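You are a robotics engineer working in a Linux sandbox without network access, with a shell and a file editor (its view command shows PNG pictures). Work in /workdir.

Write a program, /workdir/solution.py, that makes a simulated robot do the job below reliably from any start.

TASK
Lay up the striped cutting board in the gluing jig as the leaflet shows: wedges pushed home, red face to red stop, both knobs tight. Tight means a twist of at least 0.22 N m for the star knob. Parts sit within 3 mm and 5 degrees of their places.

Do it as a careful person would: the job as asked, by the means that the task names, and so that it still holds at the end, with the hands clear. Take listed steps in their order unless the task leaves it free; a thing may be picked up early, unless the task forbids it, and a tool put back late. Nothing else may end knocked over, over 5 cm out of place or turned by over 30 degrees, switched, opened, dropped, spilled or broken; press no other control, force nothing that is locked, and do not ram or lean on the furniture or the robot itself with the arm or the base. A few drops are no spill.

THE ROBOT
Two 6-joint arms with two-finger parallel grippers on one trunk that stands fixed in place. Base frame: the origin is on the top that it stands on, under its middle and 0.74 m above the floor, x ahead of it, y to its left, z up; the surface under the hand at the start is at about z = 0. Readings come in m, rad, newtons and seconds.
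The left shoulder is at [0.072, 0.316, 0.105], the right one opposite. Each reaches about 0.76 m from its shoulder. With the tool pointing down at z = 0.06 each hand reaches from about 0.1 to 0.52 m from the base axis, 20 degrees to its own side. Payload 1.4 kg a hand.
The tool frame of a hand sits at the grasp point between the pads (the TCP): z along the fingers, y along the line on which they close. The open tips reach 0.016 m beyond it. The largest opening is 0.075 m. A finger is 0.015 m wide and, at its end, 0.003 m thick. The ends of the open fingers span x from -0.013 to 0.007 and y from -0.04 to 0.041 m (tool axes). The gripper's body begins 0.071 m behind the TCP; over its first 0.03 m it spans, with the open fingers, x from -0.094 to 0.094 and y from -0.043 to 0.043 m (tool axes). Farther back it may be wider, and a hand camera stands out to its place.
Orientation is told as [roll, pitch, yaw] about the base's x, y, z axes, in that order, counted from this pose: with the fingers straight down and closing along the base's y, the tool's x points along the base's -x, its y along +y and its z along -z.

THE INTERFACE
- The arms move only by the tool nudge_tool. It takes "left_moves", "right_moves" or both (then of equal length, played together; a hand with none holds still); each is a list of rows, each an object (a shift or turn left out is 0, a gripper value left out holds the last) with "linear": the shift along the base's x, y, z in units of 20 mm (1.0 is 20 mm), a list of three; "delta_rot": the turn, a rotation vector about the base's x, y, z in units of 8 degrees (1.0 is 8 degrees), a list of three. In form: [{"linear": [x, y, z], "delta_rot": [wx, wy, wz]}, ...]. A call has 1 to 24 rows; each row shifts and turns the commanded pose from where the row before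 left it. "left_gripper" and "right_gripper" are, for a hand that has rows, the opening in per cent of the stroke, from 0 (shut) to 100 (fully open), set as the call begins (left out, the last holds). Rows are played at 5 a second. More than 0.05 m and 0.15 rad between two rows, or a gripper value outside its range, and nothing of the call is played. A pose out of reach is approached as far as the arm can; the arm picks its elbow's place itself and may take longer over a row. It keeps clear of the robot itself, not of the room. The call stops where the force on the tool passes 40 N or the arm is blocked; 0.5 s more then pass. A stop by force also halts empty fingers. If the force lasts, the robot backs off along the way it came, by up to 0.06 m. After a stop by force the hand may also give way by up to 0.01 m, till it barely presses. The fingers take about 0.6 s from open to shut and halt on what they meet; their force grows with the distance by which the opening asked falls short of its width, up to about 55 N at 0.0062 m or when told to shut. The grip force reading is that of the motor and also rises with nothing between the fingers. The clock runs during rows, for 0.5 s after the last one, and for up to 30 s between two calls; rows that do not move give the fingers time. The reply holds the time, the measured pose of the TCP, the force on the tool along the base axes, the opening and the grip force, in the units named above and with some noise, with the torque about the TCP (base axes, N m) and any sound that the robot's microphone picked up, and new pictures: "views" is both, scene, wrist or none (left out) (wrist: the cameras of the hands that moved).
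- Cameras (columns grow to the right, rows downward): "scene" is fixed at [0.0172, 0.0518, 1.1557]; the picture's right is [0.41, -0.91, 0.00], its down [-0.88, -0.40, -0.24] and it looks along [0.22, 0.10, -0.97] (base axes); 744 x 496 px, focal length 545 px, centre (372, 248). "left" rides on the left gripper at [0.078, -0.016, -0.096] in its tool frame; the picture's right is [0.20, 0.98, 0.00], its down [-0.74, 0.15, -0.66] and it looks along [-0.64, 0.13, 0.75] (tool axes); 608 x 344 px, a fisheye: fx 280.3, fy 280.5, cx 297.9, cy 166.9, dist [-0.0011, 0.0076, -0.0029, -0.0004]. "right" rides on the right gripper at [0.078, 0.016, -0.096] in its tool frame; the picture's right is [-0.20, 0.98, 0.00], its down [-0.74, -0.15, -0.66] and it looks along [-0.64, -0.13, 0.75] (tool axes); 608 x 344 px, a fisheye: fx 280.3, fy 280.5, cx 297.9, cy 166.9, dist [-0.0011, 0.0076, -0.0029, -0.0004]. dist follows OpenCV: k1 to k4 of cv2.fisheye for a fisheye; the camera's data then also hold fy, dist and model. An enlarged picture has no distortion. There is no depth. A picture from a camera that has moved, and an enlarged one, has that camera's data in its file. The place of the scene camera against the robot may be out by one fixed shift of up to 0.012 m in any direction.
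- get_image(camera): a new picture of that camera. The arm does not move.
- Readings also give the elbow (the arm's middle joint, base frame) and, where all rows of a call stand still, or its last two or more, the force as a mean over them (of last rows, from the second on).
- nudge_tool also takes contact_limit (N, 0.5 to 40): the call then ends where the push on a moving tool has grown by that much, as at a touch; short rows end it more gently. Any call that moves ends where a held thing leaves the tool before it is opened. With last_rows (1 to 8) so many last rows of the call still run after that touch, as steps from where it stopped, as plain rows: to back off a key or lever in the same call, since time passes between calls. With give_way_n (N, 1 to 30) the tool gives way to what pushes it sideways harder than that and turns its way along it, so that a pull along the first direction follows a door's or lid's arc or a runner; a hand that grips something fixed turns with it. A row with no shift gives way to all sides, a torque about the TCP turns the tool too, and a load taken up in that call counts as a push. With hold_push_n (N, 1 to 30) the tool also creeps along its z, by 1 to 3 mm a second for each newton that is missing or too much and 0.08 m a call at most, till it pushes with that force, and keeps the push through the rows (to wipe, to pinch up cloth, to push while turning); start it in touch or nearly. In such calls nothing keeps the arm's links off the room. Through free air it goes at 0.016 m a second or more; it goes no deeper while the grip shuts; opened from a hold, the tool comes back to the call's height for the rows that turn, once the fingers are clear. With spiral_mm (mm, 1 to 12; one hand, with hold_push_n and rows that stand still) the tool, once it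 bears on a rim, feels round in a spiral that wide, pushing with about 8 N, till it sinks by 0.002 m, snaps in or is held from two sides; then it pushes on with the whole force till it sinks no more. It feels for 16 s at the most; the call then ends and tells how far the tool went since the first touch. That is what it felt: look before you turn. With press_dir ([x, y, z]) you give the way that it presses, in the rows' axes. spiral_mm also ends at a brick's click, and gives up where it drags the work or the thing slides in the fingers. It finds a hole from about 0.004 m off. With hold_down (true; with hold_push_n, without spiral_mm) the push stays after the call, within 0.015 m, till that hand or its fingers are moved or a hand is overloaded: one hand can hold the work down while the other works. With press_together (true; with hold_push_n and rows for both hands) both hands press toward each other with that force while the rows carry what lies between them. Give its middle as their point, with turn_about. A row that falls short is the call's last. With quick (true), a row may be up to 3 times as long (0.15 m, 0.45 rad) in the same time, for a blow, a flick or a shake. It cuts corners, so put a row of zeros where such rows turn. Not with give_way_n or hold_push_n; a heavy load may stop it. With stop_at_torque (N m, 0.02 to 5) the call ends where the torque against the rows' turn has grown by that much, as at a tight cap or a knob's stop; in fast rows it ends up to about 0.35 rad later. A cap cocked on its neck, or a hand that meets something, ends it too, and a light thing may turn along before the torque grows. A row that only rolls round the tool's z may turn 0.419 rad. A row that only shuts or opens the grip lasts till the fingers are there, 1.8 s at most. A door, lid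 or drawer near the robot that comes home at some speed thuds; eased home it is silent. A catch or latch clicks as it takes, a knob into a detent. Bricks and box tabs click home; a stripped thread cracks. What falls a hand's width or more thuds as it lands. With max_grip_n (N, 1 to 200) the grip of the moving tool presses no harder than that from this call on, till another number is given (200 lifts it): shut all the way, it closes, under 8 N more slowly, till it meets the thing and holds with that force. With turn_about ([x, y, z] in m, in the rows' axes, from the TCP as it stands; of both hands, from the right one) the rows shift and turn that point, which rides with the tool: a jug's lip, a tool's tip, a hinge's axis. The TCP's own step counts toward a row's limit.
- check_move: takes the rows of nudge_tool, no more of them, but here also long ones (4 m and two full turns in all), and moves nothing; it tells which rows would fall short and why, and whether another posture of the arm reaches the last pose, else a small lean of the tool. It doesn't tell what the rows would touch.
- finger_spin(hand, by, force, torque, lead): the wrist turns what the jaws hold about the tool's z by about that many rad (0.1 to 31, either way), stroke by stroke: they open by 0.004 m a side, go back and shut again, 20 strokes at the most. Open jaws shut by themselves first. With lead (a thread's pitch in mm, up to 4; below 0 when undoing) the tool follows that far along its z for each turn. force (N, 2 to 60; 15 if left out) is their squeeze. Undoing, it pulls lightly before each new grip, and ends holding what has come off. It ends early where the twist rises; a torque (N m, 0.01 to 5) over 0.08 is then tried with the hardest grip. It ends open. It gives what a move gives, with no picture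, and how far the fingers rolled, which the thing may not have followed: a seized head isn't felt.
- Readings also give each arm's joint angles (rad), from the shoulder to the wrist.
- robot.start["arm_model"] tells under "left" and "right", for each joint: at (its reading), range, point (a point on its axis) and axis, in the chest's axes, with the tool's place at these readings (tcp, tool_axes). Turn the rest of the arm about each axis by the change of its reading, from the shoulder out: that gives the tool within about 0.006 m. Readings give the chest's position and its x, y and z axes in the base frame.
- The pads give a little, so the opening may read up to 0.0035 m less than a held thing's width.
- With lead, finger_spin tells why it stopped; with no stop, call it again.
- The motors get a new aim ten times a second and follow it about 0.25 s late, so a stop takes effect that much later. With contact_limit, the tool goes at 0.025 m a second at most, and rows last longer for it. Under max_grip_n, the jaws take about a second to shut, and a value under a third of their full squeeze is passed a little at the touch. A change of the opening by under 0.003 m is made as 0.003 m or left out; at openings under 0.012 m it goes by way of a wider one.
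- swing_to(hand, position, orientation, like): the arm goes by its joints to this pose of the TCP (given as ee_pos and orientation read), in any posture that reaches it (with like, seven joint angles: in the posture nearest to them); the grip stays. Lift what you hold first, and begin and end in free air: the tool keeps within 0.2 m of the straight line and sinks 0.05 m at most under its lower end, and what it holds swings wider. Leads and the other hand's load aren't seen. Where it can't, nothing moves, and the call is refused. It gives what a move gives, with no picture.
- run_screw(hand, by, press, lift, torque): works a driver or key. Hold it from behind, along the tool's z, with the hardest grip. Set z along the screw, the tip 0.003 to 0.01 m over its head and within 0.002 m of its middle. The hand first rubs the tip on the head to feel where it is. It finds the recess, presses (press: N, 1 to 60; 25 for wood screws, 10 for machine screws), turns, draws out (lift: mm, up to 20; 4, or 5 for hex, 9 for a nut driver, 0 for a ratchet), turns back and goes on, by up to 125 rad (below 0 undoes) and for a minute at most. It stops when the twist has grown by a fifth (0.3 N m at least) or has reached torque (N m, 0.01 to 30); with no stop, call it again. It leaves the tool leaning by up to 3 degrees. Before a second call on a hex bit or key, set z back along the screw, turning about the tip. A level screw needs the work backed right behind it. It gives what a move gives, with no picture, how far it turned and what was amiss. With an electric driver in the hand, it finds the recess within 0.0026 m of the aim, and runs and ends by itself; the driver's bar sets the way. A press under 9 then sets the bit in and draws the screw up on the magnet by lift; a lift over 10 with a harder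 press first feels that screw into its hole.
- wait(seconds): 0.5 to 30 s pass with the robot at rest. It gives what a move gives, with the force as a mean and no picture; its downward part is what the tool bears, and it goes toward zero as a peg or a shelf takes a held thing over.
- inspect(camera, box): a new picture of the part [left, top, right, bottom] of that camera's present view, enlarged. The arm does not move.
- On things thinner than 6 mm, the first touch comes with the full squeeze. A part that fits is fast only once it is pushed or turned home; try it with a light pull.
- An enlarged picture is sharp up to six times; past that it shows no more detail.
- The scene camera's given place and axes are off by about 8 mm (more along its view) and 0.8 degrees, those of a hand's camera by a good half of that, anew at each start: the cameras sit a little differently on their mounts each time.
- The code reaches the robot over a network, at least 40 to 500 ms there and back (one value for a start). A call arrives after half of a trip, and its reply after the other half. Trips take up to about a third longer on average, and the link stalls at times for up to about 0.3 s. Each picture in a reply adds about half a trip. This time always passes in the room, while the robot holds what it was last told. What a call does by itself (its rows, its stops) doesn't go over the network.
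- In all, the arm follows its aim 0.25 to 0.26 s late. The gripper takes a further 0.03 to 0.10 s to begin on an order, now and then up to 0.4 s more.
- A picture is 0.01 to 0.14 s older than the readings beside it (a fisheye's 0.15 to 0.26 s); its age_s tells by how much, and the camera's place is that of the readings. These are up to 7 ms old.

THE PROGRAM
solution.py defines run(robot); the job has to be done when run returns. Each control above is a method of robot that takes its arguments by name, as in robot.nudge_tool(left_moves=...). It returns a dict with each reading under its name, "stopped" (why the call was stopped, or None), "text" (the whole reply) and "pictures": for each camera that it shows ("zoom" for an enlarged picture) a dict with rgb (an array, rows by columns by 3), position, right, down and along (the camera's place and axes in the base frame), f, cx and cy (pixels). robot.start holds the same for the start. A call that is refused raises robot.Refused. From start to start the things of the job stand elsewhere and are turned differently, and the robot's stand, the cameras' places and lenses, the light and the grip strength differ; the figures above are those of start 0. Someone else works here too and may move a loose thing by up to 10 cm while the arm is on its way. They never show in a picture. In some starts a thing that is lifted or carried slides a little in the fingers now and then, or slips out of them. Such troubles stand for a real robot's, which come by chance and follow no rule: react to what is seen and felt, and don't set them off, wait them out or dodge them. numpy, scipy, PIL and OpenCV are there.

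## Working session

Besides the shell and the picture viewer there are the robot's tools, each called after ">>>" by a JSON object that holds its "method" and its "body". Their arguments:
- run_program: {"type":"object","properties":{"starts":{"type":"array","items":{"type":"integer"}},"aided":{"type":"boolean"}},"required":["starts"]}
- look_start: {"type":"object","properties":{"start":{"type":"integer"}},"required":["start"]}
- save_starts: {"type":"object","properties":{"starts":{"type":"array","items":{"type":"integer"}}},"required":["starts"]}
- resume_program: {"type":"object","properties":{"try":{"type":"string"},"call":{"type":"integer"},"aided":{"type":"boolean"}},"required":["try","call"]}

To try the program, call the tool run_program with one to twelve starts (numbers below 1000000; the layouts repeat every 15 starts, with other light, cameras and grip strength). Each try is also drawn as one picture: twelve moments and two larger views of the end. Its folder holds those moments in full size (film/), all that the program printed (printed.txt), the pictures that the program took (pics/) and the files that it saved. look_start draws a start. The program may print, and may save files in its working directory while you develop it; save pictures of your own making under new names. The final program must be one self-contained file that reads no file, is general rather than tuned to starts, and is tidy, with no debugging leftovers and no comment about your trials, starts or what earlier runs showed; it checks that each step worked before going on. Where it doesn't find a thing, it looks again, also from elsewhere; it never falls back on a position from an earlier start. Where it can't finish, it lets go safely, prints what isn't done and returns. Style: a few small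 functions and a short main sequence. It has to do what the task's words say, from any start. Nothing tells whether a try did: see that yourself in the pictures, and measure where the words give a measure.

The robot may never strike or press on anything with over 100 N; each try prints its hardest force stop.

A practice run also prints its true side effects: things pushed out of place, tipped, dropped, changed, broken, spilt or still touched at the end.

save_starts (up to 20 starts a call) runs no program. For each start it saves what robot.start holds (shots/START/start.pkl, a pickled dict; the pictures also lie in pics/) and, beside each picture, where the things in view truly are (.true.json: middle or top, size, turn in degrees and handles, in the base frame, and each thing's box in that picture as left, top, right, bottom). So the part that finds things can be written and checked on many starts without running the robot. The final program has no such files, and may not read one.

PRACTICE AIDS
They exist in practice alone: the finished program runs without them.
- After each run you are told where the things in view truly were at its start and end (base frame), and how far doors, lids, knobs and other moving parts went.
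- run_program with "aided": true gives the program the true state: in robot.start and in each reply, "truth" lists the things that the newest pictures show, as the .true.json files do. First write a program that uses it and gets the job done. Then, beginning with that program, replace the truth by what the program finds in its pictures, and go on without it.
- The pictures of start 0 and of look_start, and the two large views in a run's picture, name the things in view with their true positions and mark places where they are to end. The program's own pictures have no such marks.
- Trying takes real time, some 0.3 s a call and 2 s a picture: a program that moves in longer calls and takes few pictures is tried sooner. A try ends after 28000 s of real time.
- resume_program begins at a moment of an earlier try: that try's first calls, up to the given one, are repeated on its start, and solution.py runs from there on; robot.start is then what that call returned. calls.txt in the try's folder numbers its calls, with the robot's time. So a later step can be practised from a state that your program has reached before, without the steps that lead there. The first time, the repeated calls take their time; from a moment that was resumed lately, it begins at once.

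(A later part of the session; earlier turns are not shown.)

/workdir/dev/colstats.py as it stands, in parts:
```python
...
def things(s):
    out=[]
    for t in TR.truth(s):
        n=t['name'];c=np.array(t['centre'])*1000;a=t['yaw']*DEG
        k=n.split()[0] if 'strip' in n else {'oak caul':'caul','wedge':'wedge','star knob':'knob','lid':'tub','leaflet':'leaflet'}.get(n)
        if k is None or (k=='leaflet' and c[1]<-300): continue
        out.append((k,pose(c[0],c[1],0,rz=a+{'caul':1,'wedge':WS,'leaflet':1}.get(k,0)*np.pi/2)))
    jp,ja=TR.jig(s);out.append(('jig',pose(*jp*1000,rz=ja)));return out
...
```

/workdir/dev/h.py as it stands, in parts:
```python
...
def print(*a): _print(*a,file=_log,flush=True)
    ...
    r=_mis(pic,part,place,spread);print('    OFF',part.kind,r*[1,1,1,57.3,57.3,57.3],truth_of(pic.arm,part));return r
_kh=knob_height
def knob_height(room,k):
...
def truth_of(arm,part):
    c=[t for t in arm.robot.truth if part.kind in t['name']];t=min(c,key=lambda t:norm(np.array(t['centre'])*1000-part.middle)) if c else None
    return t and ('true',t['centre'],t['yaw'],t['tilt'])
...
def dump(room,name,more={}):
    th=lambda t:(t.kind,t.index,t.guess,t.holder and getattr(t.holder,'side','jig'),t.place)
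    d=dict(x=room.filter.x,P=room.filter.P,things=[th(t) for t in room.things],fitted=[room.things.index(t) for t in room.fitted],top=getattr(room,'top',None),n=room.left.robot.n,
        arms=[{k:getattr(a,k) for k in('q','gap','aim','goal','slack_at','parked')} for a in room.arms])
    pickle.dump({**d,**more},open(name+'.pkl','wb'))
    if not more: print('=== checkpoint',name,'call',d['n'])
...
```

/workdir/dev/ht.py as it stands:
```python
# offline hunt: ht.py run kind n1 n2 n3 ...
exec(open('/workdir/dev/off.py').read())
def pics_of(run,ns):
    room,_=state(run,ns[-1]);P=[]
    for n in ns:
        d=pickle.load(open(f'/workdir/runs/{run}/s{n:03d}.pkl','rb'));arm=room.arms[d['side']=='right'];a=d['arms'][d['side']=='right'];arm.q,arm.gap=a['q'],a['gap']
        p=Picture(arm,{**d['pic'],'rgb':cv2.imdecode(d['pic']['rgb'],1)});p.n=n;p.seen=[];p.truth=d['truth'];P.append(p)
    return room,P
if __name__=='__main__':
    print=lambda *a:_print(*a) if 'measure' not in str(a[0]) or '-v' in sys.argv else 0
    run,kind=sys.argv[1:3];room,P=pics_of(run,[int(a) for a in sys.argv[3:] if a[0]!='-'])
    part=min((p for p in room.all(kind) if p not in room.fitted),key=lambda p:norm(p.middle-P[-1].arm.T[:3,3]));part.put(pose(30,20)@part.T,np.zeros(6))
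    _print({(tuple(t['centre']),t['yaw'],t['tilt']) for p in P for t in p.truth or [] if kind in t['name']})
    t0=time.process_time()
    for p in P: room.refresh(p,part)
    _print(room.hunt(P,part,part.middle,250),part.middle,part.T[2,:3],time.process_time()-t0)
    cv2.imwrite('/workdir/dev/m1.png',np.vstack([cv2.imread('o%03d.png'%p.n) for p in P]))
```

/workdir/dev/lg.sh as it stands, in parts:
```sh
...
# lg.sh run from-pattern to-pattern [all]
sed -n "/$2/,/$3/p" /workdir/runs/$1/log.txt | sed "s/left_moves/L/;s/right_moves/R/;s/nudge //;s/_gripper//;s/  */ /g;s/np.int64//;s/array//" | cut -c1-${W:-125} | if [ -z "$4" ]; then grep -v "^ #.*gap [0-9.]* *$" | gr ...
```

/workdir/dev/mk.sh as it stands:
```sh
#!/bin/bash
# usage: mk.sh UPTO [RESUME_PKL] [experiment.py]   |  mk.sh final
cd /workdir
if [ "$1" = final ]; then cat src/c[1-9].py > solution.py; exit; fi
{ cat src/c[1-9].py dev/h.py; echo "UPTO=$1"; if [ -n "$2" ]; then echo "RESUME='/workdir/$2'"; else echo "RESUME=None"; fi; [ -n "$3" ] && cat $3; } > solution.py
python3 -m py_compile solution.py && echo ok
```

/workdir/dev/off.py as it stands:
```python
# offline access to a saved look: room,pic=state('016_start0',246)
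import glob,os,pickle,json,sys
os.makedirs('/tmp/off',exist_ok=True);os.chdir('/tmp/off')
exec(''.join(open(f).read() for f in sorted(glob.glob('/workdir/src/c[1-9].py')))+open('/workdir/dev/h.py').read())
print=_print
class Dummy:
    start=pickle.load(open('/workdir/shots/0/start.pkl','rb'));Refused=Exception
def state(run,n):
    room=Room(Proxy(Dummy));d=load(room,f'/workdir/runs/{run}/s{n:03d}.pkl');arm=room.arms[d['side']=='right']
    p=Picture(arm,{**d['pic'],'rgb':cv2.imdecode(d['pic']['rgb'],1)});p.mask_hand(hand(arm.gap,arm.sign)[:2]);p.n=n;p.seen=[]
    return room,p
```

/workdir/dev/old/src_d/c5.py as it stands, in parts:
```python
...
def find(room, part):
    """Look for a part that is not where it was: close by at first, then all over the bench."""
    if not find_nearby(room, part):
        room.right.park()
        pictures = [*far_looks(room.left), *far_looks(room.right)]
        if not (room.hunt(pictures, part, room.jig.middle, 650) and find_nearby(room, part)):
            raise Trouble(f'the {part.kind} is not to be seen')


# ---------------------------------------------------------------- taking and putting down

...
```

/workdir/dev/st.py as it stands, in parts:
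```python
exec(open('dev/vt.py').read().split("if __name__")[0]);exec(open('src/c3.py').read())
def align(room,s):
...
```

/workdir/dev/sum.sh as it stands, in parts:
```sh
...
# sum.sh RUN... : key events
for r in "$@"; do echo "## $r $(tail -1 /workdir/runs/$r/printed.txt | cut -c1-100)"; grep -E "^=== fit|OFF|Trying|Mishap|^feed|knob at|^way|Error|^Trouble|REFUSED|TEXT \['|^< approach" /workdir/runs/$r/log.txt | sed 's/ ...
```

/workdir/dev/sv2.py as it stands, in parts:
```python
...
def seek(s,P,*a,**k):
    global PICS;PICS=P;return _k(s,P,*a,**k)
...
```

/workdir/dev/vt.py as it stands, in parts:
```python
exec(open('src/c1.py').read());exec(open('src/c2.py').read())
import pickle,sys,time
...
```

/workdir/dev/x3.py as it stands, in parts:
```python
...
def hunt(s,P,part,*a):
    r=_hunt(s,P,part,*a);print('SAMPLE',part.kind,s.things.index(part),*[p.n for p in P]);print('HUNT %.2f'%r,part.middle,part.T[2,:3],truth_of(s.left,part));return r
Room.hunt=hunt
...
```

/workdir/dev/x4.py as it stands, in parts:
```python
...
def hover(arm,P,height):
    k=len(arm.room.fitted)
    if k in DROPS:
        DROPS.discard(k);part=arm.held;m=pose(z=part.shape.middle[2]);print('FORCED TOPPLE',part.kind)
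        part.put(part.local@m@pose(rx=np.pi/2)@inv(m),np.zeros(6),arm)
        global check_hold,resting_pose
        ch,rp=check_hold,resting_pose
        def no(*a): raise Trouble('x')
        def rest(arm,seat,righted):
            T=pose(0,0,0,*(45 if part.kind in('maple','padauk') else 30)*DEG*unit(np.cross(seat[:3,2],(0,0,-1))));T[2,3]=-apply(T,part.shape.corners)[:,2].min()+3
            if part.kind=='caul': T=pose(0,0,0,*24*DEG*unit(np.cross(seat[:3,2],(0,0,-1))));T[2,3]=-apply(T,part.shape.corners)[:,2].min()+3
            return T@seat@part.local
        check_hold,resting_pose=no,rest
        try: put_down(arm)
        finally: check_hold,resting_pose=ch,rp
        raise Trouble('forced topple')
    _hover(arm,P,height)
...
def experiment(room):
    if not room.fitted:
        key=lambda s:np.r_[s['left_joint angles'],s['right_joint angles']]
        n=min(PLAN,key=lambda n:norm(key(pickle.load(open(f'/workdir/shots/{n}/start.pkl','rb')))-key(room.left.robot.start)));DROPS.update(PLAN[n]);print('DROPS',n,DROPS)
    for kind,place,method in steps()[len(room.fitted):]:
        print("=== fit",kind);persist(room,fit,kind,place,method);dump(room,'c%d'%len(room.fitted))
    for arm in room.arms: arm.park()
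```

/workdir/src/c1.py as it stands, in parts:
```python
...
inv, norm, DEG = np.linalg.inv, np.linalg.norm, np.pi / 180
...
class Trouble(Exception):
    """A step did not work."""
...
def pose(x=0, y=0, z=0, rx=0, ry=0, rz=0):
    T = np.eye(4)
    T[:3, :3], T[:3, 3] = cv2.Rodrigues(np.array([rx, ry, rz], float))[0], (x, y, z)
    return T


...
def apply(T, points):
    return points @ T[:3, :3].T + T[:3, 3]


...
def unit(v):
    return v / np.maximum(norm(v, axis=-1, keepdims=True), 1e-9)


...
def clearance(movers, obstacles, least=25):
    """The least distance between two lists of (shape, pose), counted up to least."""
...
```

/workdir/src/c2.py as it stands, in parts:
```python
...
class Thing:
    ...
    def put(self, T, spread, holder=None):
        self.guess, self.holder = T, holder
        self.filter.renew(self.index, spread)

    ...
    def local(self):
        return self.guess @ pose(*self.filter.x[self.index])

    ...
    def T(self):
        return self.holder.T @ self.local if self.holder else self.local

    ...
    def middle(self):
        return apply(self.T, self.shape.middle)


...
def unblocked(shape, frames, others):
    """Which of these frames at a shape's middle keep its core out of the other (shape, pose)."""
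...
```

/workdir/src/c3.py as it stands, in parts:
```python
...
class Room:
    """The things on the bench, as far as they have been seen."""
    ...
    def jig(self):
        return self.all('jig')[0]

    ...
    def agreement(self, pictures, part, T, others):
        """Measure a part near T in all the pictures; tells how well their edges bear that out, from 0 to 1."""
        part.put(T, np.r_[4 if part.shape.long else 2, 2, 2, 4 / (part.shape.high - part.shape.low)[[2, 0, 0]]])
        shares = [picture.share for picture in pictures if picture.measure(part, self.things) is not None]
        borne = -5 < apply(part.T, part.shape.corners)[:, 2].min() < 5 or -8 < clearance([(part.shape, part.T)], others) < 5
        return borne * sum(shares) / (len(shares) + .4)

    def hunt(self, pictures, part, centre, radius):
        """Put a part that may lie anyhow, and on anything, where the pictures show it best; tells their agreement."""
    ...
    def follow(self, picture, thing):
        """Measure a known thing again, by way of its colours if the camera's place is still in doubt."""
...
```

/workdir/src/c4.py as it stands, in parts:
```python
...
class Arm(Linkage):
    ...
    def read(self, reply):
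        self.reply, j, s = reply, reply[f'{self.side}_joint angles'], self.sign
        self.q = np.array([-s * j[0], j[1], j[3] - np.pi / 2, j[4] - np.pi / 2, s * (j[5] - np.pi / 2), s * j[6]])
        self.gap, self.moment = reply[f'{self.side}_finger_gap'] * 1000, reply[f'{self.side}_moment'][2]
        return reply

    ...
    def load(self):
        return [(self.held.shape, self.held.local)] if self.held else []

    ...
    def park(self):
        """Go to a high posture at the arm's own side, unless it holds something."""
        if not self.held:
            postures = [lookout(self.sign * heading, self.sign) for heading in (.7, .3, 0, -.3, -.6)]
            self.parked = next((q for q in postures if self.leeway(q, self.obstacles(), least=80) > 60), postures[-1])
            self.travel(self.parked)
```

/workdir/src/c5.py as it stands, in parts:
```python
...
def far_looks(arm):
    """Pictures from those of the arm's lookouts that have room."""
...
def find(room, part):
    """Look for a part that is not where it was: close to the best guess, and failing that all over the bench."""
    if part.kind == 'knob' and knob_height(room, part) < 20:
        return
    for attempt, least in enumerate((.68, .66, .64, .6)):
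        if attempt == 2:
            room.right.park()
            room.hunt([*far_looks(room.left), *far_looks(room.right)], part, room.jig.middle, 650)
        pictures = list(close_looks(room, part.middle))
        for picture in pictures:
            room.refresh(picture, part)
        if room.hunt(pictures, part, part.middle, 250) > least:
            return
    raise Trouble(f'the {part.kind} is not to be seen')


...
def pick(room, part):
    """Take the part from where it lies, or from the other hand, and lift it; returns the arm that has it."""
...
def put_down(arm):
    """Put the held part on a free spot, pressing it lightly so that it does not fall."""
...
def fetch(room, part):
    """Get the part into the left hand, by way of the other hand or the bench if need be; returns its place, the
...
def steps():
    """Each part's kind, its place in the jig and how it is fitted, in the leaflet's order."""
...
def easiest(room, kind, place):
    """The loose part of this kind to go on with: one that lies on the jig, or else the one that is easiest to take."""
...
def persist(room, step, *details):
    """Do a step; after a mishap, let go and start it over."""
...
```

```bash
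cd /workdir && OMP_NUM_THREADS=1 python3 dev/sv.py -v 036_start108 | grep "cherry\|cpu\| jig" | sed 's/  */ /g' | cut -c1-110 | tail -42; sed -n '1,/checkpoint c0/p' runs/036_start108/log.txt | grep "\(seek\|fail\|thing\).*cherry"; python3 -c "
import pickle;d=pickle.load(open('runs/036_start108/s006.pkl','rb'));print([(t['name'],t['centre'],t['yaw']) for t in d['truth'] if 'strip' in t['name']])"
```

```text
 seek #16 jig 0.50 [336.81 259.08 50.5 ] -5 tilt 0
 measure#16 jig True share 0.98 moved [-0.9 -1.92 -7.12 4.72 4.07 0.55]
 measure#16 jig True share 0.98 moved [-0.01 0.01 -0.04 0. 0.04 0. ]
 measure#23 jig True share 0.65 moved [-5.88 8.08 -4.66 0.36 0.72 0.25]
 measure#26 jig False share 0.37 moved [-0. 0. 0. 0. 0. 0.]
 again #31 jig 0.51 [364.88 236.13 50.5 ] -6 tilt 0
 measure#31 jig True share 0.80 moved [-4.16 2.81 9.93 1.04 -1.14 -0.62]
 measure#34 jig True share 0.88 moved [ 3.83 -0.48 1.42 0.39 -0.01 -0.09]
 measure#43 jig False share 0.48 moved [-0. 0. -0. 0. 0. 0.]
 measure#46 jig True share 0.73 moved [ 2.68 1.19 2.54 0.16 -0.38 -0.04]
 measure#6 jig True share 0.93 moved [ 3.45 -4.1 2.64 0.01 -0.63 0.04]
 measure#9 jig True share 0.85 moved [ 0.71 0.03 0.76 0.06 -0.16 -0.07]
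 measure#12 jig True share 0.90 moved [ 0.4 0.12 0.21 0.06 -0.06 -0.05]
 measure#16 jig True share 0.98 moved [-0.68 1.54 1.05 0.11 -0.02 -0.09]
 measure#23 jig True share 0.65 moved [-0.44 2.39 -1.53 0.13 0.21 0.28]
 measure#26 jig True share 0.67 moved [ 0.63 0.19 0.48 0.02 -0.1 0.02]
 measure#33 jig True share 0.57 moved [-3.83 1.78 -0.52 -0.15 0.03 0.35]
 measure#31 jig True share 0.82 moved [ 1.82 -1.34 -0.76 0.03 -0.07 -0.21]
 measure#34 jig True share 0.88 moved [-0.23 0.07 0.11 0.05 0.09 0.02]
 measure#43 jig False share 0.48 moved [-0. -0. 0. 0. 0. 0.]
 measure#46 jig False share 0.42 moved [0. 0. 0. 0. 0. 0.]
 seek #16 cherry 0.34 [300.75 521.31 15. ] -92 tilt 0
 measure#16 cherry True share 1.00 moved [ 8.58 -0.02 -0.12 -0.04 0.01 -0.08]
 measure#6 cherry True share 0.90 moved [-2.02 2.14 1.22 0.27 0.2 -0.03]
 measure#16 cherry True share 1.00 moved [ 0.32 -0.71 -0.4 -0.09 0. 0.01]
 measure#23 cherry False share 0.00 moved [-0.19 0.07 0.19 0.02 0.02 0. ]
 measure#26 cherry False share 0.04 moved [-0.09 -0.01 0.06 0. 0.01 0. ]
 measure#29 cherry False share 0.00 moved [-0.03 -0.02 0.01 -0. 0. 0. ]
 measure#33 cherry False share 0.10 moved [0. 0. 0. 0. 0. 0.]
 measure#43 cherry False share 0.10 moved [-0. 0. 0. 0. 0. 0.]
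< survey cpu 29.2 
08 cpu 29 missing ['cherry'] leaf [-4. 2.] shift [3. 5.] right 2 [('maple', 9, array([319., -99.]))]
     seek #16 cherry 0.84 [302.48 505.46  15.  ] -92 tilt 0
     seek #22 cherry 0.90 [362.66 566.35  15.  ] -86 tilt 0
  thing cherry [299.16 511.25  -0.08] [ -0.02   0.04 -91.78] in jig [-131.12  286.25   -0.18    0.05    0.07  -91.85]
  thing cherry [360.52 565.79  -0.15] [ -0.01  -0.03 -84.64] in jig [-69.7  340.73  -0.17   0.06   0.   -84.71]
[('cherry strip', [0.366, 0.569, 0.015], -85.0), ('maple strip', [0.324, -0.085, 0.015], -92.0), ('walnut strip', [0.155, 0.004, 0.015], 71.0), ('padauk strip', [0.192, 0.489, 0.015], -127.0), ('maple strip', [0.522, 0.585, 0.015], 123.0), ('cherry strip', [0.304, 0.515, 0.015], -92.0)]
```

```bash
cd /workdir && cat dev/hs.py | head -40; grep -c SAMPLE runs/036_start11[2346]/log.txt; grep "SAMPLE\|HUNT" runs/036_start112/log.txt | head -8 | cut -c1-150
```

```text
# offline hunt over all samples: hs.py [-v] [-kKIND] [-nN] runs
exec(open('/workdir/dev/ht.py').read().split("if __name__")[0])
import re
V='-v' in sys.argv;opt=lambda c:[a[2:] for a in sys.argv if a[:2]=='-'+c]
print=lambda *a:_print(*a) if V and 'measure' not in str(a[0]) else 0
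if not V: draw=lambda p:None
def samples(runs):
  for run in runs:
    log=open(f'/workdir/runs/{run}/log.txt').read()
    for m in re.finditer(r"SAMPLE (\w+) (\d+) (\d+) (\d+) (\d+)\n.*?HUNT[^\n]*'true', \[([^\]]*)\], (\S+), (\d+)",log,re.S):
        kind,i,ns=m[1],int(m[2]),[int(m[k]) for k in(3,4,5)];c=np.array(eval(m[6]))*1000
        if opt('k') and kind not in opt('k') or opt('n') and m[3] not in opt('n'): continue
        room,P=pics_of(run,ns);part=room.things[i];room.fitted=[]
        T=[t for p in P for t in p.truth or []]
        seen=[p for p in P if p.at(p.clear,p.project(apply(inv(p.camera()),c[None]+[[0,0,0],[15,0,0],[-15,0,0],[0,15,0],[0,-15,0]]))).any() and norm(p.camera()[:3,3]-c)<420]
        if len(seen)<2: continue
        for t in room.things[2:]:
            if t is not part and t.kind!='tub' and not any(t.kind in o['name'] and norm(np.array(o['centre'])*1000-t.middle)<25 for o in T) and any(p.at(p.clear,p.project(apply(inv(p.camera()),t.middle[None])))[0] for p in P): room.things.remove(t)
        part.put(pose(*(c+RANDOM.normal(0,20,3))[:2],rz=RANDOM.normal()),np.zeros(6))
        yield run,ns,room,P,part,c,int(m[8]),len(seen)
if __name__=='__main__':
  for run,ns,room,P,part,c,tilt,n in samples([a for a in sys.argv[1:] if a[0]!='-']):
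    t0=time.process_time()
    for p in P: room.refresh(p,part)
    N=[];Room.note=lambda s,tag,pic,th,sc,T,*a:N.append((sc*(.2+a[0]),sc,a[0],apply(T,th.shape.middle),np.arccos(T[2,2].clip(-1,1))/DEG)) if tag=='hunt' else 0
    ok=room.hunt(P,part,part.middle,250)
    _print(run[-2:],ns[0],part.kind,'views',n,'%.2f'%ok,'err',(part.middle-c).round(),'tilt',tilt,int(np.arccos(part.T[2,2].clip(-1,1))/DEG),'z',int(c[2]),'best %.2f %.2f'%max(N,key=lambda n:n[0])[1:3],'phantom %.2f %.2f'%max([(0,0,0)]+[n for n in N if norm(n[3]-part.middle)>20],key=lambda n:n[0])[1:3],'cpu %.0f'%(time.process_time()-t0),flush=True)
    if V: cv2.imwrite('/workdir/dev/m1.png',np.hstack([cv2.imread('o%03d.png'%p.n) for p in P]))
runs/036_start112/log.txt:35
runs/036_start113/log.txt:34
runs/036_start114/log.txt:35
runs/036_start116/log.txt:34
SAMPLE maple 6 102 105 108
HUNT 0.54 [608.86 244.95  23.27] [-0.08 -0.18  0.98] ('true', [0.702, 0.338, 0.015], -134.0, 0)
SAMPLE maple 6 111 114 117
HUNT 0.43 [688.86 347.46  21.26] [-0.06 -0.03  1.  ] ('true', [0.702, 0.338, 0.015], -134.0, 0)
SAMPLE maple 6 120 123 126 130 133 136 139 143 146 150
HUNT 0.63 [689.84 342.09  31.39] [-0.08  0.48 -0.87] ('true', [0.702, 0.338, 0.015], -134.0, 0)
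SAMPLE maple 6 155 158 161
HUNT 0.39 [679.33 323.52  35.14] [-0.17  0.06 -0.98] ('true', [0.702, 0.338, 0.015], -134.0, 0)
```

```bash
cd /workdir && cat > dev/hf.py <<'E'
exec(open('/workdir/dev/ht.py').read().split("if __name__")[0])
print=lambda *a:None
draw=lambda p:None
for rep in range(2):
  room,P=pics_of('036_start112',[120,123,126,130,133,136,139,143,146,150]);part=room.things[6]
  N=[];Room.note=lambda s,tag,pic,th,sc,T,*a:N.append((round(sc*(.2+a[0]),2),round(sc,2),round(a[0],2),apply(T,th.shape.middle).round())) if tag=='hunt' else 0
  t0=time.process_time();r=room.hunt(P,part,room.jig.middle,650);_print(r,part.middle,time.process_time()-t0,sorted(N,key=lambda n:-n[0])[:6])
E
OMP_NUM_THREADS=1 python3 dev/hf.py; cat dev/hall.sh
```

```text
0.0 [686.89 339.14  26.29] 28.083643962 [(np.float64(0.25), np.float64(0.3), np.float64(0.64), array([686., 338.,  34.])), (np.float64(0.22), np.float64(0.25), np.float64(0.68), array([205., 269.,  20.])), (np.float64(0.22), np.float64(0.29), np.float64(0.57), array([686., 337.,  34.])), (np.float64(0.21), np.float64(0.25), np.float64(0.64), array([203., 268.,  19.])), (np.float64(0.21), np.float64(0.28), np.float64(0.57), array([676., 319.,  38.])), (np.float64(0.17), np.float64(0.22), np.float64(0.55), array([222., 290.,  18.]))]
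0.0 [686.24 338.9   26.85] 26.821864121999997 [(np.float64(0.24), np.float64(0.3), np.float64(0.6), array([685., 337.,  34.])), (np.float64(0.24), np.float64(0.29), np.float64(0.62), array([686., 337.,  35.])), (np.float64(0.23), np.float64(0.3), np.float64(0.58), array([685., 338.,  35.])), (np.float64(0.21), np.float64(0.25), np.float64(0.65), array([203., 270.,  16.])), (np.float64(0.2), np.float64(0.25), np.float64(0.6), array([204., 269.,  21.])), (np.float64(0.2), np.float64(0.24), np.float64(0.64), array([204., 268.,  20.]))]
cd /workdir; OMP_NUM_THREADS=1 python3 dev/hs.py "$@" 034_start30 034_start32 > /tmp/a.txt 2>&1 &  OMP_NUM_THREADS=1 python3 dev/hs.py "$@" 034_start34 034_start36 034_start39 > /tmp/b.txt 2>&1; wait; cat /tmp/a.txt /tmp/b.txt
```

```bash
cd /workdir && cat > dev/hf.py <<'E'
exec(open('/workdir/dev/ht.py').read().split("if __name__")[0])
print=lambda *a:None
draw=lambda p:None
for rep in range(2):
  room,P=pics_of('036_start112',[120,123,126,130,133,136,139,143,146,150]);part=room.things[6]
  for p in P: _print(room.follow(p,room.jig),end=' ')
  N=[];Room.note=lambda s,tag,pic,th,sc,T,*a:N.append((round(sc*(.2+a[0]),2),round(sc,2),round(a[0],2),apply(T,th.shape.middle).round())) if tag=='hunt' else 0
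  t0=time.process_time()
  if rep: r=room.hunt(P,part,room.jig.middle,650)
  else: r=room.seek(P,part,room.jig.middle,650,.3)
  _print(r,part.middle,time.process_time()-t0,*sorted(N,key=lambda n:-n[0])[:6],sep='\n')
E
OMP_NUM_THREADS=1 python3 dev/hf.py | sed 's/np.float64//g'
```

```text
True True True True True True None True True True True
[208.14 265.38  14.23]
2.221230369
True True True True True True None True True True 0.8628544840750887
[690.87 339.57  21.93]
30.78853964
((0.37), (0.35), (0.86), array([683., 327.,  34.]))
((0.21), (0.25), (0.61), array([201., 268.,  19.]))
((0.2), (0.25), (0.6), array([205., 267.,  25.]))
((0.2), (0.25), (0.6), array([679., 337.,  34.]))
((0.18), (0.24), (0.59), array([205., 262.,  29.]))
((0.16), (0.24), (0.45), array([678., 328.,  34.]))
```

```bash
cd /workdir && python3 - <<'E'
def sub(path,a,b,n=1):
    s=open(path).read();assert s.count(a)==n,(a,s.count(a));open(path,'w').write(s.replace(a,b))
c2,c3,c5='src/c2.py','src/c3.py','src/c5.py'
sub(c3,"""        borne = -5 < apply(part.T, part.shape.corners)[:, 2].min() < 5 or -8 < clearance([(part.shape, part.T)], others) < 5
        return borne * sum(shares) / (len(shares) + .4)
""","""        borne = -5 < apply(part.T, part.shape.corners)[:, 2].min() < 5 or clearance([(part.shape, part.T)], others) < 5
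        return borne * unblocked(part.shape, part.T[None] @ pose(*part.shape.middle), others)[0] * sum(shares) / (len(shares) + .4)
""")
sub(c5,"""            room.hunt([*far_looks(room.left), *far_looks(room.right)], part, room.jig.middle, 650)
""","""            pictures = [*far_looks(room.left), *far_looks(room.right)]
            for picture in pictures:
                room.follow(picture, room.jig)
            if not room.seek(pictures, part, room.jig.middle, 650, .35):
                room.hunt(pictures, part, room.jig.middle, 650)
""")
E
OMP_NUM_THREADS=1 python3 dev/hf.py | sed 's/np.float64//g' | tail -9; time bash dev/hall.sh | cut -c1-130
```

```text
True True True True True True None True True True 0.0
[678.89 331.24  34.52]
31.287697496999996
((0.27), (0.34), (0.59), array([679., 329.,  37.]))
((0.26), (0.34), (0.58), array([683., 334.,  36.]))
((0.23), (0.34), (0.48), array([680., 324.,  36.]))
((0.23), (0.34), (0.49), array([687., 338.,  35.]))
((0.21), (0.25), (0.61), array([201., 268.,  19.]))
((0.2), (0.25), (0.6), array([205., 267.,  25.]))
30 81 caul views 3 0.80 err [-5. -1.  0.] tilt 90 90 z 16 best 0.42 0.81 phantom 0.20 0.50 cpu 14
30 117 knob views 3 0.00 err [ -9. -39.   3.] tilt 128 177 z 22 best 0.23 0.43 phantom 0.18 0.59 cpu 12
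30 262 cherry views 2 0.49 err [-11.   5.  19.] tilt 0 119 z 15 best 0.34 0.49 phantom 0.34 0.43 cpu 12
30 303 wedge views 3 0.86 err [-3. -0.  1.] tilt 83 82 z 15 best 0.56 0.86 phantom 0.24 0.62 cpu 12
30 341 maple views 2 0.80 err [-5. -1.  0.] tilt 85 95 z 29 best 0.36 0.80 phantom 0.24 0.46 cpu 10
32 80 wedge views 3 0.69 err [-5. -5.  1.] tilt 90 92 z 15 best 0.32 0.74 phantom 0.19 0.44 cpu 12
32 123 cherry views 2 0.86 err [-5. -2.  2.] tilt 96 84 z 38 best 0.65 0.86 phantom 0.00 0.00 cpu 13
32 204 knob views 3 0.45 err [-3.  6. -3.] tilt 52 122 z 33 best 0.14 0.55 phantom 0.13 0.39 cpu 10
32 285 knob views 3 0.69 err [-4. -3. -2.] tilt 55 60 z 15 best 0.24 0.58 phantom 0.13 0.48 cpu 10
32 375 maple views 2 0.83 err [-4. -3. -0.] tilt 90 89 z 9 best 0.53 0.82 phantom 0.00 0.00 cpu 11
34 84 wedge views 2 0.72 err [116.  41. -14.] tilt 0 90 z 33 best 0.34 0.69 phantom 0.16 0.52 cpu 11
34 214 knob views 3 0.54 err [-168.  100. -116.] tilt 1 96 z 124 best 0.21 0.56 phantom 0.15 0.00 cpu 10
34 275 cherry views 3 0.86 err [-26. -27.  19.] tilt 0 170 z 15 best 0.73 0.86 phantom 0.00 0.00 cpu 12
34 320 caul views 3 0.78 err [24. 77. 16.] tilt 0 7 z 13 best 0.54 0.77 phantom 0.23 0.44 cpu 12
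36 77 wedge views 3 0.74 err [-6.  2. -0.] tilt 90 93 z 15 best 0.51 0.76 phantom 0.00 0.00 cpu 12
36 133 maple views 3 0.85 err [-6. -0. -0.] tilt 90 91 z 9 best 0.88 0.85 phantom 0.00 0.00 cpu 13
36 176 knob views 3 0.82 err [-1.  1. -2.] tilt 90 92 z 18 best 0.26 0.80 phantom 0.12 0.23 cpu 11
39 83 wedge views 3 0.82 err [-8. -6. -1.] tilt 53 122 z 32 best 0.33 0.81 phantom 0.24 0.66 cpu 11
39 120 cherry views 3 0.47 err [-10.  -6.  21.] tilt 0 113 z 15 best 0.45 0.49 phantom 0.35 0.49 cpu 12
39 180 wedge views 3 0.80 err [ 61. 164. -18.] tilt 53 80 z 32 best 0.29 0.79 phantom 0.21 0.52 cpu 11
39 215 caul views 2 0.78 err [-7. -2.  0.] tilt 103 103 z 37 best 0.25 0.75 phantom 0.20 0.53 cpu 13
39 325 padauk views 2 0.87 err [-3. -2. -0.] tilt 74 72 z 36 best 0.34 0.86 phantom 0.24 0.42 cpu 11
real	2m19.094s
user	4m10.915s
sys	0m3.106s
```

```bash
cd /workdir && sed -i "s#glob.glob('/workdir/src/c\[1-9\].py')#glob.glob(os.environ.get('SRC','/workdir/src')+'/c[1-9].py')#" dev/off.py && cp dev/h.py /tmp/h_new.py && sed -i "s/^_kh=knob_height/_kh=globals().get('knob_height')/" dev/h.py && SRC=/workdir/dev/old/src_f bash dev/hall.sh -kcherry -kcaul | cut -c1-130; OMP_NUM_THREADS=1 python3 dev/hs.py -v -n120 034_start39 | tail -1
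```

```text
30 81 caul views 3 0.80 err [-5. -1.  0.] tilt 90 90 z 16 best 0.40 0.80 phantom 0.24 0.29 cpu 14
30 262 cherry views 2 0.00 err [-13.  11.  21.] tilt 0 111 z 15 best 0.33 0.37 phantom 0.26 0.19 cpu 11
32 123 cherry views 2 0.85 err [-5. -2.  2.] tilt 96 95 z 38 best 0.65 0.85 phantom 0.00 0.00 cpu 12
34 275 cherry views 3 0.86 err [-26. -27.  19.] tilt 0 170 z 15 best 0.76 0.86 phantom 0.00 0.00 cpu 11
34 320 caul views 3 0.76 err [24. 77. 16.] tilt 0 7 z 13 best 0.52 0.76 phantom 0.28 0.00 cpu 12
39 120 cherry views 3 0.34 err [-8. -6. 18.] tilt 0 72 z 15 best 0.35 0.35 phantom 0.00 0.00 cpu 11
39 215 caul views 2 0.78 err [-7. -2. -0.] tilt 103 102 z 37 best 0.25 0.77 phantom 0.19 0.52 cpu 13
39 120 cherry views 3 0.46 err [-10.  -7.  21.] tilt 0 113 z 15 best 0.46 0.47 phantom 0.43 0.52 cpu 13
```

View /workdir/dev/m1.png

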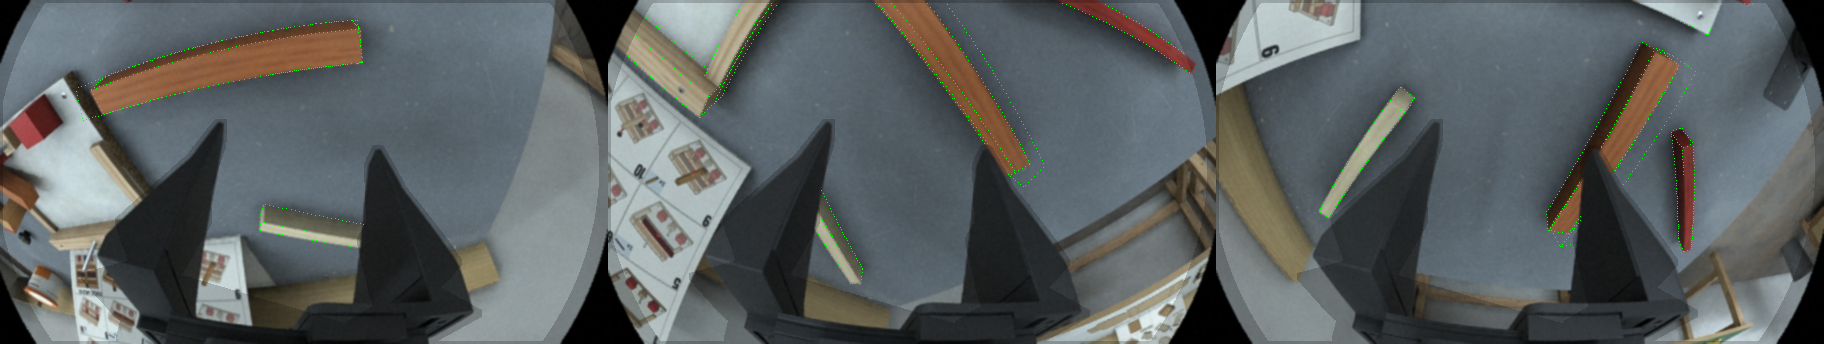

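```bash
cd /workdir && cat > dev/x5.py <<'E'
# short hand-over test: topple a long part, then fetch it
PLAN={120:['maple','caul'],121:['padauk','cherry'],122:['caul','maple'],124:['cherry','padauk']}
def topple(arm):
    global check_hold,resting_pose
    part=arm.held;m=pose(z=part.shape.middle[2]);print('FORCED TOPPLE',part.kind)
    part.put(part.local@m@pose(rx=np.pi/2)@inv(m),np.zeros(6),arm)
    ch,rp=check_hold,resting_pose
    def no(*a): raise Trouble('x')
    def rest(arm,seat,righted):
        T=pose(0,0,0,*{'maple':45,'padauk':45,'cherry':28,'caul':24}[part.kind]*DEG*unit(np.cross(seat[:3,2],(0,0,-1))));T[2,3]=-apply(T,part.shape.corners)[:,2].min()+3
        return T@seat@part.local
    check_hold,resting_pose=no,rest
    try: put_down(arm)
    finally: check_hold,resting_pose=ch,rp
_hunt=Room.hunt
def hunt(s,P,part,*a):
    r=_hunt(s,P,part,*a);print('SAMPLE',part.kind,s.things.index(part),*[p.n for p in P]);print('HUNT %.2f'%r,part.middle,part.T[2,:3],truth_of(s.left,part));return r
Room.hunt=hunt
def which(room):
    key=lambda s:np.r_[s['left_joint angles'],s['right_joint angles']]
    return min(PLAN,key=lambda n:norm(key(pickle.load(open(f'/workdir/shots/{n}/start.pkl','rb')))-key(room.left.robot.start)))
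def experiment(room):
    for kind in PLAN[which(room)]:
        print('=== fit',kind);place=[p for k,p,_ in steps() if k==kind][0];part=easiest(room,kind,place);todo=[1]
        def go(room):
            if todo:
                if room.in_work: find(room,part)
                room.in_work=part;topple(pick(room,part));todo.clear()
            find(room,part);fetch(room,part);print('OFF FETCHED',truth_of(room.left,part));put_down(room.left);room.in_work=None
        n=[0]
        def limited(room):
            n[0]+=1
            if n[0]<4: go(room)
        persist(room,limited);dump(room,'c'+kind)
    for arm in room.arms: arm.park()
E
dev/mk.sh 11 "" dev/x5.py
```

```text
ok
```

>>> {"method": "run_program", "body": {"starts": [120,121,122,124], "aided": true}}

```text
start 120: the program ran to its end; ended at 800 s after 326 calls; force stops 0; side effects: none; picture: runs/037_start120/film.png
truly, at the start (base frame, m): cherry strip middle [0.308, 0.511, 0.015], turned -74.0 degrees; maple strip middle [0.231, -0.075, 0.015], turned 96.0 degrees; walnut strip middle [0.142, 0.052, 0.015], turned -89.0 degrees; padauk strip middle [0.232, 0.544, 0.015], turned -91.0 degrees; maple strip middle [0.521, 0.519, 0.015], turned 179.0 degrees; cherry strip middle [0.188, 0.405, 0.015], turned 88.0 degrees; wedge middle [0.453, -0.183, 0.033], turned -151.0 degrees; wedge middle [0.409, -0.042, 0.033], turned 90.0 degrees; oak caul middle [0.334, -0.06, 0.013], turned 0.0 degrees; star knob middle [0.387, -0.244, 0.012], turned 105.0 degrees; star knob middle [0.495, -0.294, 0.012], turned -11.0 degrees; lid middle [0.637, -0.26, 0.088], turned -90.0 degrees; hand cleaner tub middle [0.637, -0.26, 0.045], turned -90.0 degrees
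truly, at the end (base frame, m): cherry strip middle [0.308, 0.511, 0.015], turned -74.0 degrees; maple strip middle [0.235, -0.091, 0.015], turned -94.0 degrees; walnut strip middle [0.142, 0.052, 0.015], turned -89.0 degrees; padauk strip middle [0.232, 0.544, 0.015], turned -91.0 degrees; maple strip middle [0.521, 0.519, 0.015], turned 179.0 degrees; cherry strip middle [0.188, 0.405, 0.015], turned 88.0 degrees; wedge middle [0.453, -0.183, 0.033], turned -151.0 degrees; wedge middle [0.409, -0.042, 0.033], turned 90.0 degrees; oak caul middle [0.124, -0.2, 0.013], turned 56.0 degrees; star knob middle [0.387, -0.244, 0.012], turned 105.0 degrees; star knob middle [0.495, -0.294, 0.012], turned -11.0 degrees; narrow rail middle [0.172, -0.691, 0.01], turned -89.0 degrees; wide rail middle [0.172, -0.774, 0.01], turned -91.0 degrees; narrow rail middle [0.172, -0.862, 0.01], turned -88.0 degrees
fitted 0 calls 326 cpu 151

start 121: the program ran to its end; ended at 672 s after 280 calls; force stops 0; side effects: none; picture: runs/037_start121/film.png
truly, at the start (base frame, m): cherry strip middle [0.291, 0.518, 0.015], turned -88.0 degrees; maple strip middle [0.117, 0.046, 0.015], turned 99.0 degrees; walnut strip middle [0.292, -0.204, 0.015], turned -86.0 degrees; padauk strip middle [0.574, 0.534, 0.015], turned -67.0 degrees; maple strip middle [0.397, 0.544, 0.015], turned -94.0 degrees; cherry strip middle [0.153, 0.465, 0.015], turned 134.0 degrees; wedge middle [0.575, -0.186, 0.033], turned -107.0 degrees; oak caul middle [0.39, -0.152, 0.013], turned -6.0 degrees; star knob middle [0.191, -0.095, 0.012], turned -17.0 degrees; star knob middle [0.485, -0.162, 0.012], turned 70.0 degrees; lid middle [0.637, -0.31, 0.088], turned -90.0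 degrees; hand cleaner tub middle [0.637, -0.31, 0.045], turned -90.0 degrees
truly, at the end (base frame, m): 
fitted 0 calls 280 cpu 147

start 122: the program ran to its end; ended at 1178 s after 469 calls; force stops 0; side effects: none; picture: runs/037_start122/film.png
truly, at the start (base frame, m): cherry strip middle [0.37, 0.631, 0.015], turned 94.0 degrees; maple strip middle [0.165, 0.067, 0.015], turned 82.0 degrees; walnut strip middle [0.3, -0.066, 0.015], turned -92.0 degrees; padauk strip middle [0.143, 0.611, 0.015], turned -49.0 degrees; maple strip middle [0.452, 0.619, 0.015], turned -86.0 degrees; cherry strip middle [0.277, 0.598, 0.015], turned -92.0 degrees; wedge middle [0.404, -0.003, 0.033], turned 53.0 degrees; wedge middle [0.499, -0.185, 0.033], turned -112.0 degrees; oak caul middle [0.384, -0.191, 0.013], turned -174.0 degrees; star knob middle [0.495, -0.059, 0.012], turned 163.0 degrees; leaflet middle [0.601, 0.272, 0.133], turned -93.0 degrees; lid middle [0.637, -0.21, 0.088], turned -90.0 degrees; hand cleaner tub middle [0.637, -0.21, 0.045], turned -90.0 degrees; leaflet middle [0.586, -0.67, 0.133], turned -90.0 degrees; narrow rail middle [0.172, -0.641, 0.01], turned -89.0 degrees
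truly, at the end (base frame, m): 
fitted 0 calls 468 cpu 250

start 124: the program ran to its end; ended at 721 s after 312 calls; force stops 0; side effects: none; picture: runs/037_start124/film.png
truly, at the start (base frame, m): cherry strip middle [0.367, 0.565, 0.015], turned -92.0 degrees; maple strip middle [0.192, 0.163, 0.015], turned -79.0 degrees; walnut strip middle [0.296, -0.09, 0.015], turned -82.0 degrees; padauk strip middle [0.16, 0.568, 0.015], turned -94.0 degrees; maple strip middle [0.529, 0.513, 0.015], turned 48.0 degrees; cherry strip middle [0.303, 0.519, 0.015], turned -90.0 degrees; wedge middle [0.347, -0.252, 0.033], turned 149.0 degrees; wedge middle [0.53, -0.106, 0.033], turned 88.0 degrees; oak caul middle [0.372, -0.067, 0.013], turned 2.0 degrees; star knob middle [0.126, -0.005, 0.012], turned -83.0 degrees; star knob middle [0.184, -0.159, 0.012], turned -136.0 degrees; lid middle [0.637, -0.26, 0.088], turned -90.0 degrees; hand cleaner tub middle [0.637, -0.26, 0.045], turned -90.0 degrees
truly, at the end (base frame, m): 
fitted 0 calls 311 cpu 159
```

```bash
cd /workdir; for r in 120 121 122 124; do echo "## $r"; grep -E "^=== fit|OFF|Mishap|FORCED|HUNT|^Trouble|Error|REFUSED|TEXT \['|^< approach|^> hold_out|^> put_down" runs/037_start$r/log.txt | sed 's/  */ /g;s/< approach cpu//;s/array//;s/np.int64//' | cut -c1-150; done
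```

```text
## 120
=== fit maple
 1.2 ('cost 0.1', 'left', ([22., 0., 27., 0., 0., 0.]), (46))
FORCED TOPPLE maple
> put_down left
HUNT 0.87 [ 126.49 -177.47 10.67] [-0. -1. 0.01] ('true', [0.133, -0.175, 0.009], 159.0, 90)
 1.1 ('cost 25.5', 'left', ([-60. , -13.5 , 15. , 90.01, -0. , -0. ]), (58))
Mishap: a finger has landed on something at the maple.
HUNT 0.82 [ 127.5 -177.9 10.97] [ 0. -0.98 0.22] ('true', [0.133, -0.175, 0.009], 159.0, 90)
 1.8 ('cost 29.7', 'right', ([-60. , -13.32, 16.91, 79.01, -0. , -0. ]), (58))
> hold_out right
 1.5 ('cost 0.3', 'left', ([22., 0., 27., 0., 0., 0.]), (46))
OFF FETCHED ('true', [0.306, 0.061, 0.181], -1.0, 136)
> put_down left
=== fit caul
 1.6 ('cost 0.3', 'left', ([-57., 0., 23., 0., 0., 0.]), (50))
FORCED TOPPLE caul
> put_down left
HUNT 0.78 [ 116.01 -203.72 13.04] [ 0.01 0.11 -0.99] ('true', [0.124, -0.2, 0.013], 56.0, 0)
 1.1 ('cost 0.4', 'left', ([-57., 0., 23., 0., 0., 0.]), (60))
Mishap: a finger has landed on something at the caul.
HUNT 0.79 [ 116.67 -202.92 13.39] [-0. 0. 1.] ('true', [0.124, -0.2, 0.013], 56.0, 0)
 1.7 ('cost 4.7', 'left', ([-58.74, 0. , 22.85, 0. , -10. , 0. ]), (60))
Mishap: a finger has landed on something at the caul.
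HUNT 0.86 [ 117.12 -202.33 13.34] [-0. 0. 1.] ('true', [0.124, -0.2, 0.013], 56.0, 0)
 1.8 ('cost 9.1', 'left', ([-55.26, 1.88, 22.67, -10.97, 9.97, -0.96]), (50))
Mishap: a finger has landed on something at the caul.
## 121
=== fit padauk
 1.3 ('cost 6.2', 'left', ([ 22. , 3.75, 26.27, -22. , -0. , 0. ]), (42))
FORCED TOPPLE padauk
> put_down left
HUNT 0.88 [496.18 557.59 6.03] [ 0. 1. -0.01] ('true', [0.494, 0.561, 0.007], 94.0, 90)
 1.1 ('cost 26.9', 'left', ([-61.74, -14.35, 15. , 89.76, -7.85, -7.85]), (48))
> hold_out left
 3.2 ('cost 26.3', 'right', ([22., 0., 27., 0., 0., 0.]), (42))
> put_down right
 3.9 ('cost 0.1', 'left', ([22., 0., 27., 0., 0., 0.]), (42))
OFF FETCHED ('true', [0.172, 0.067, 0.094], 97.0, 180)
> put_down left
=== fit cherry
 0.9 ('cost 0.4', 'left', ([22., 0., 27., 0., 0., 0.]), (56))
FORCED TOPPLE cherry
> put_down left
HUNT 0.77 [260.22 570.97 13.2 ] [ 0. -1. 0.02] ('true', [0.291, 0.518, 0.015], -88.0, 0)
 0.9 ('cost 25.5', 'left', ([-60. , -11. , 15. , 90.01, -0. , -0. ]), (58))
> hold_out left
 5.4 ('cost 29.8', 'right', ([75., 0., 27., 0., 0., 0.]), (56))
> put_down right
 1.8 ('cost 1.5', 'left', ([ 20.26, 0. , 26.85, 0. , -10. , 0. ]), (56))
OFF FETCHED ('true', [0.153, 0.465, 0.015], 134.0, 0)
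> put_down left
## 122
=== fit caul
 1.9 ('cost 26.6', 'right', ([ 0., 0., 23., 0., 0., 0.]), (60))
FORCED TOPPLE caul
> put_down right
HUNT 0.86 [ 286.96 -286.55 17.48] [ 0. 1. -0.01] ('true', [0.293, -0.281, 0.016], -106.0, 90)
 1.4 ('cost 26.2', 'right', ([-60. , -10. , 12.5 , 90.01, -0. , -0. ]), (53))
> hold_out right
 2.2 ('cost 25.7', 'left', ([25., 0., 23., 0., 0., 0.]), (60))
> put_down left
HUNT 0.84 [ 107.29 -176.88 16.03] [-0. 1. 0.] ('true', [0.116, -0.173, 0.016], -121.0, 90)
 1.3 ('cost 25.8', 'left', ([-60. , -10. , 12.5 , 90.01, -0. , -0. ]), (53))
Mishap: a finger has landed on something at the caul.
REFUSED swing_to it found no way there; nothing moved
HUNT 0.56 [ 106.51 -178.37 19.06] [-0.03 -0.99 0.12] ('true', [0.116, -0.173, 0.016], -121.0, 90)
HUNT 0.87 [ 108.24 -176.93 16.55] [ 0. -1. 0.] ('true', [0.116, -0.173, 0.016], -121.0, 90)
 1.4 ('cost 26.2', 'left', ([-60. , -10. , 12.5 , 90.01, -0. , -0. ]), (43))
> hold_out left
 1.5 ('cost 26.7', 'right', ([25., 0., 23., 0., 0., 0.]), (60))
> put_down right
 1.6 ('cost 1.7', 'left', ([-58.74, 0. , 22.85, 0. , -10. , 0. ]), (60))
Mishap: a finger has landed on something at the caul.
HUNT 0.66 [ 143.07 -196.49 12.75] [ 0. 0.07 -1. ] ('true', [0.152, -0.192, 0.013], 54.0, 180)
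HUNT 0.72 [ 143.03 -195.6 12.64] [-0.01 -0.01 1. ] ('true', [0.152, -0.192, 0.013], 54.0, 180)
 1.6 ('cost 4.7', 'left', ([-58.74, 0. , 22.85, 0. , -10. , 0. ]), (60))
> put_down left
 1.4 ('cost 1.6', 'left', ([-58.74, 0. , 22.85, 0. , -10. , 0. ]), (60))
Mishap: a finger has landed on something at the caul.
=== fit maple
HUNT 0.85 [156.82 63.55 16.12] [ 0. -0. -1.] ('true', [0.165, 0.067, 0.015], 82.0, 0)
 1.2 ('cost 0.2', 'left', ([22., 0., 27., 0., 0., 0.]), (46))
FORCED TOPPLE maple
> put_down left
HUNT 0.79 [145.67 74.29 8.71] [-0.01 1. 0. ] ('true', [0.154, 0.08, 0.009], 88.0, 90)
 1.6 ('cost 25.2', 'left', ([-60. , -13.5 , 15. , 90.01, -0. , -0. ]), (58))
> hold_out left
 2.8 ('cost 26.3', 'right', ([22., 0., 27., 0., 0., 0.]), (46))
> put_down right
 1.7 ('cost 0.1', 'left', ([22., 0., 27., 0., 0., 0.]), (46))
OFF FETCHED ('true', [0.163, 0.071, 0.094], -73.0, 180)
> put_down left
## 124
=== fit cherry
 1.0 ('cost 0.4', 'left', ([22., 0., 27., 0., 0., 0.]), (56))
FORCED TOPPLE cherry
> put_down left
HUNT 0.88 [263.94 565.51 13.51] [ 0. 1. -0.] ('true', [0.265, 0.566, 0.014], -101.0, 90)
 1.2 ('cost 25.2', 'left', ([-60. , -11. , 15. , 90.01, -0. , -0. ]), (58))
> hold_out left
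 1.5 ('cost 26.3', 'right', ([ 0., 0., 27., 0., 0., 0.]), (56))
> put_down right
 1.8 ('cost 0.7', 'left', ([22., 0., 27., 0., 0., 0.]), (56))
OFF FETCHED ('true', [0.087, -0.093, 0.091], -174.0, 180)
> put_down left
=== fit padauk
Mishap: the padauk is gone.
HUNT 0.88 [158.35 567.7 14.59] [-0. 0. -1.] ('true', [0.16, 0.568, 0.015], -94.0, 0)
 1.2 ('cost 3.1', 'left', ([22., 0., 27., 0., 0., 0.]), (42))
FORCED TOPPLE padauk
> put_down left
HUNT 0.88 [149.01 560.93 7.22] [ 0. -1. 0.] ('true', [0.15, 0.562, 0.007], -66.0, 90)
Mishap: the padauk is gone.
HUNT 0.88 [101.22 538.5 7.7 ] [-0. -1. -0.01] ('true', [0.103, 0.54, 0.007], -65.0, 90)
 0.7 ('cost 25.3', 'left', ([-60. , -14.5 , 15. , 90.01, -0. , -0. ]), (58))
> hold_out left
 1.6 ('cost 26.3', 'right', ([ 0., 0., 27., 0., 0., 0.]), (42))
> put_down right
HUNT 0.88 [158.69 48.26 31.9 ] [0.14 0.01 0.99] ('true', [0.164, 0.051, 0.031], -80.0, 172)
 1.8 ('cost 0.1', 'left', ([22., 0., 27., 0., 0., 0.]), (42))
OFF FETCHED ('true', [0.163, 0.051, 0.11], -81.0, 172)
> put_down left
REFUSED nudge_tool row 6 steps farther than a row can; nothing moved
Mishap: a move was refused: row 6 steps farther than a row can; nothing moved.
> put_down left
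```

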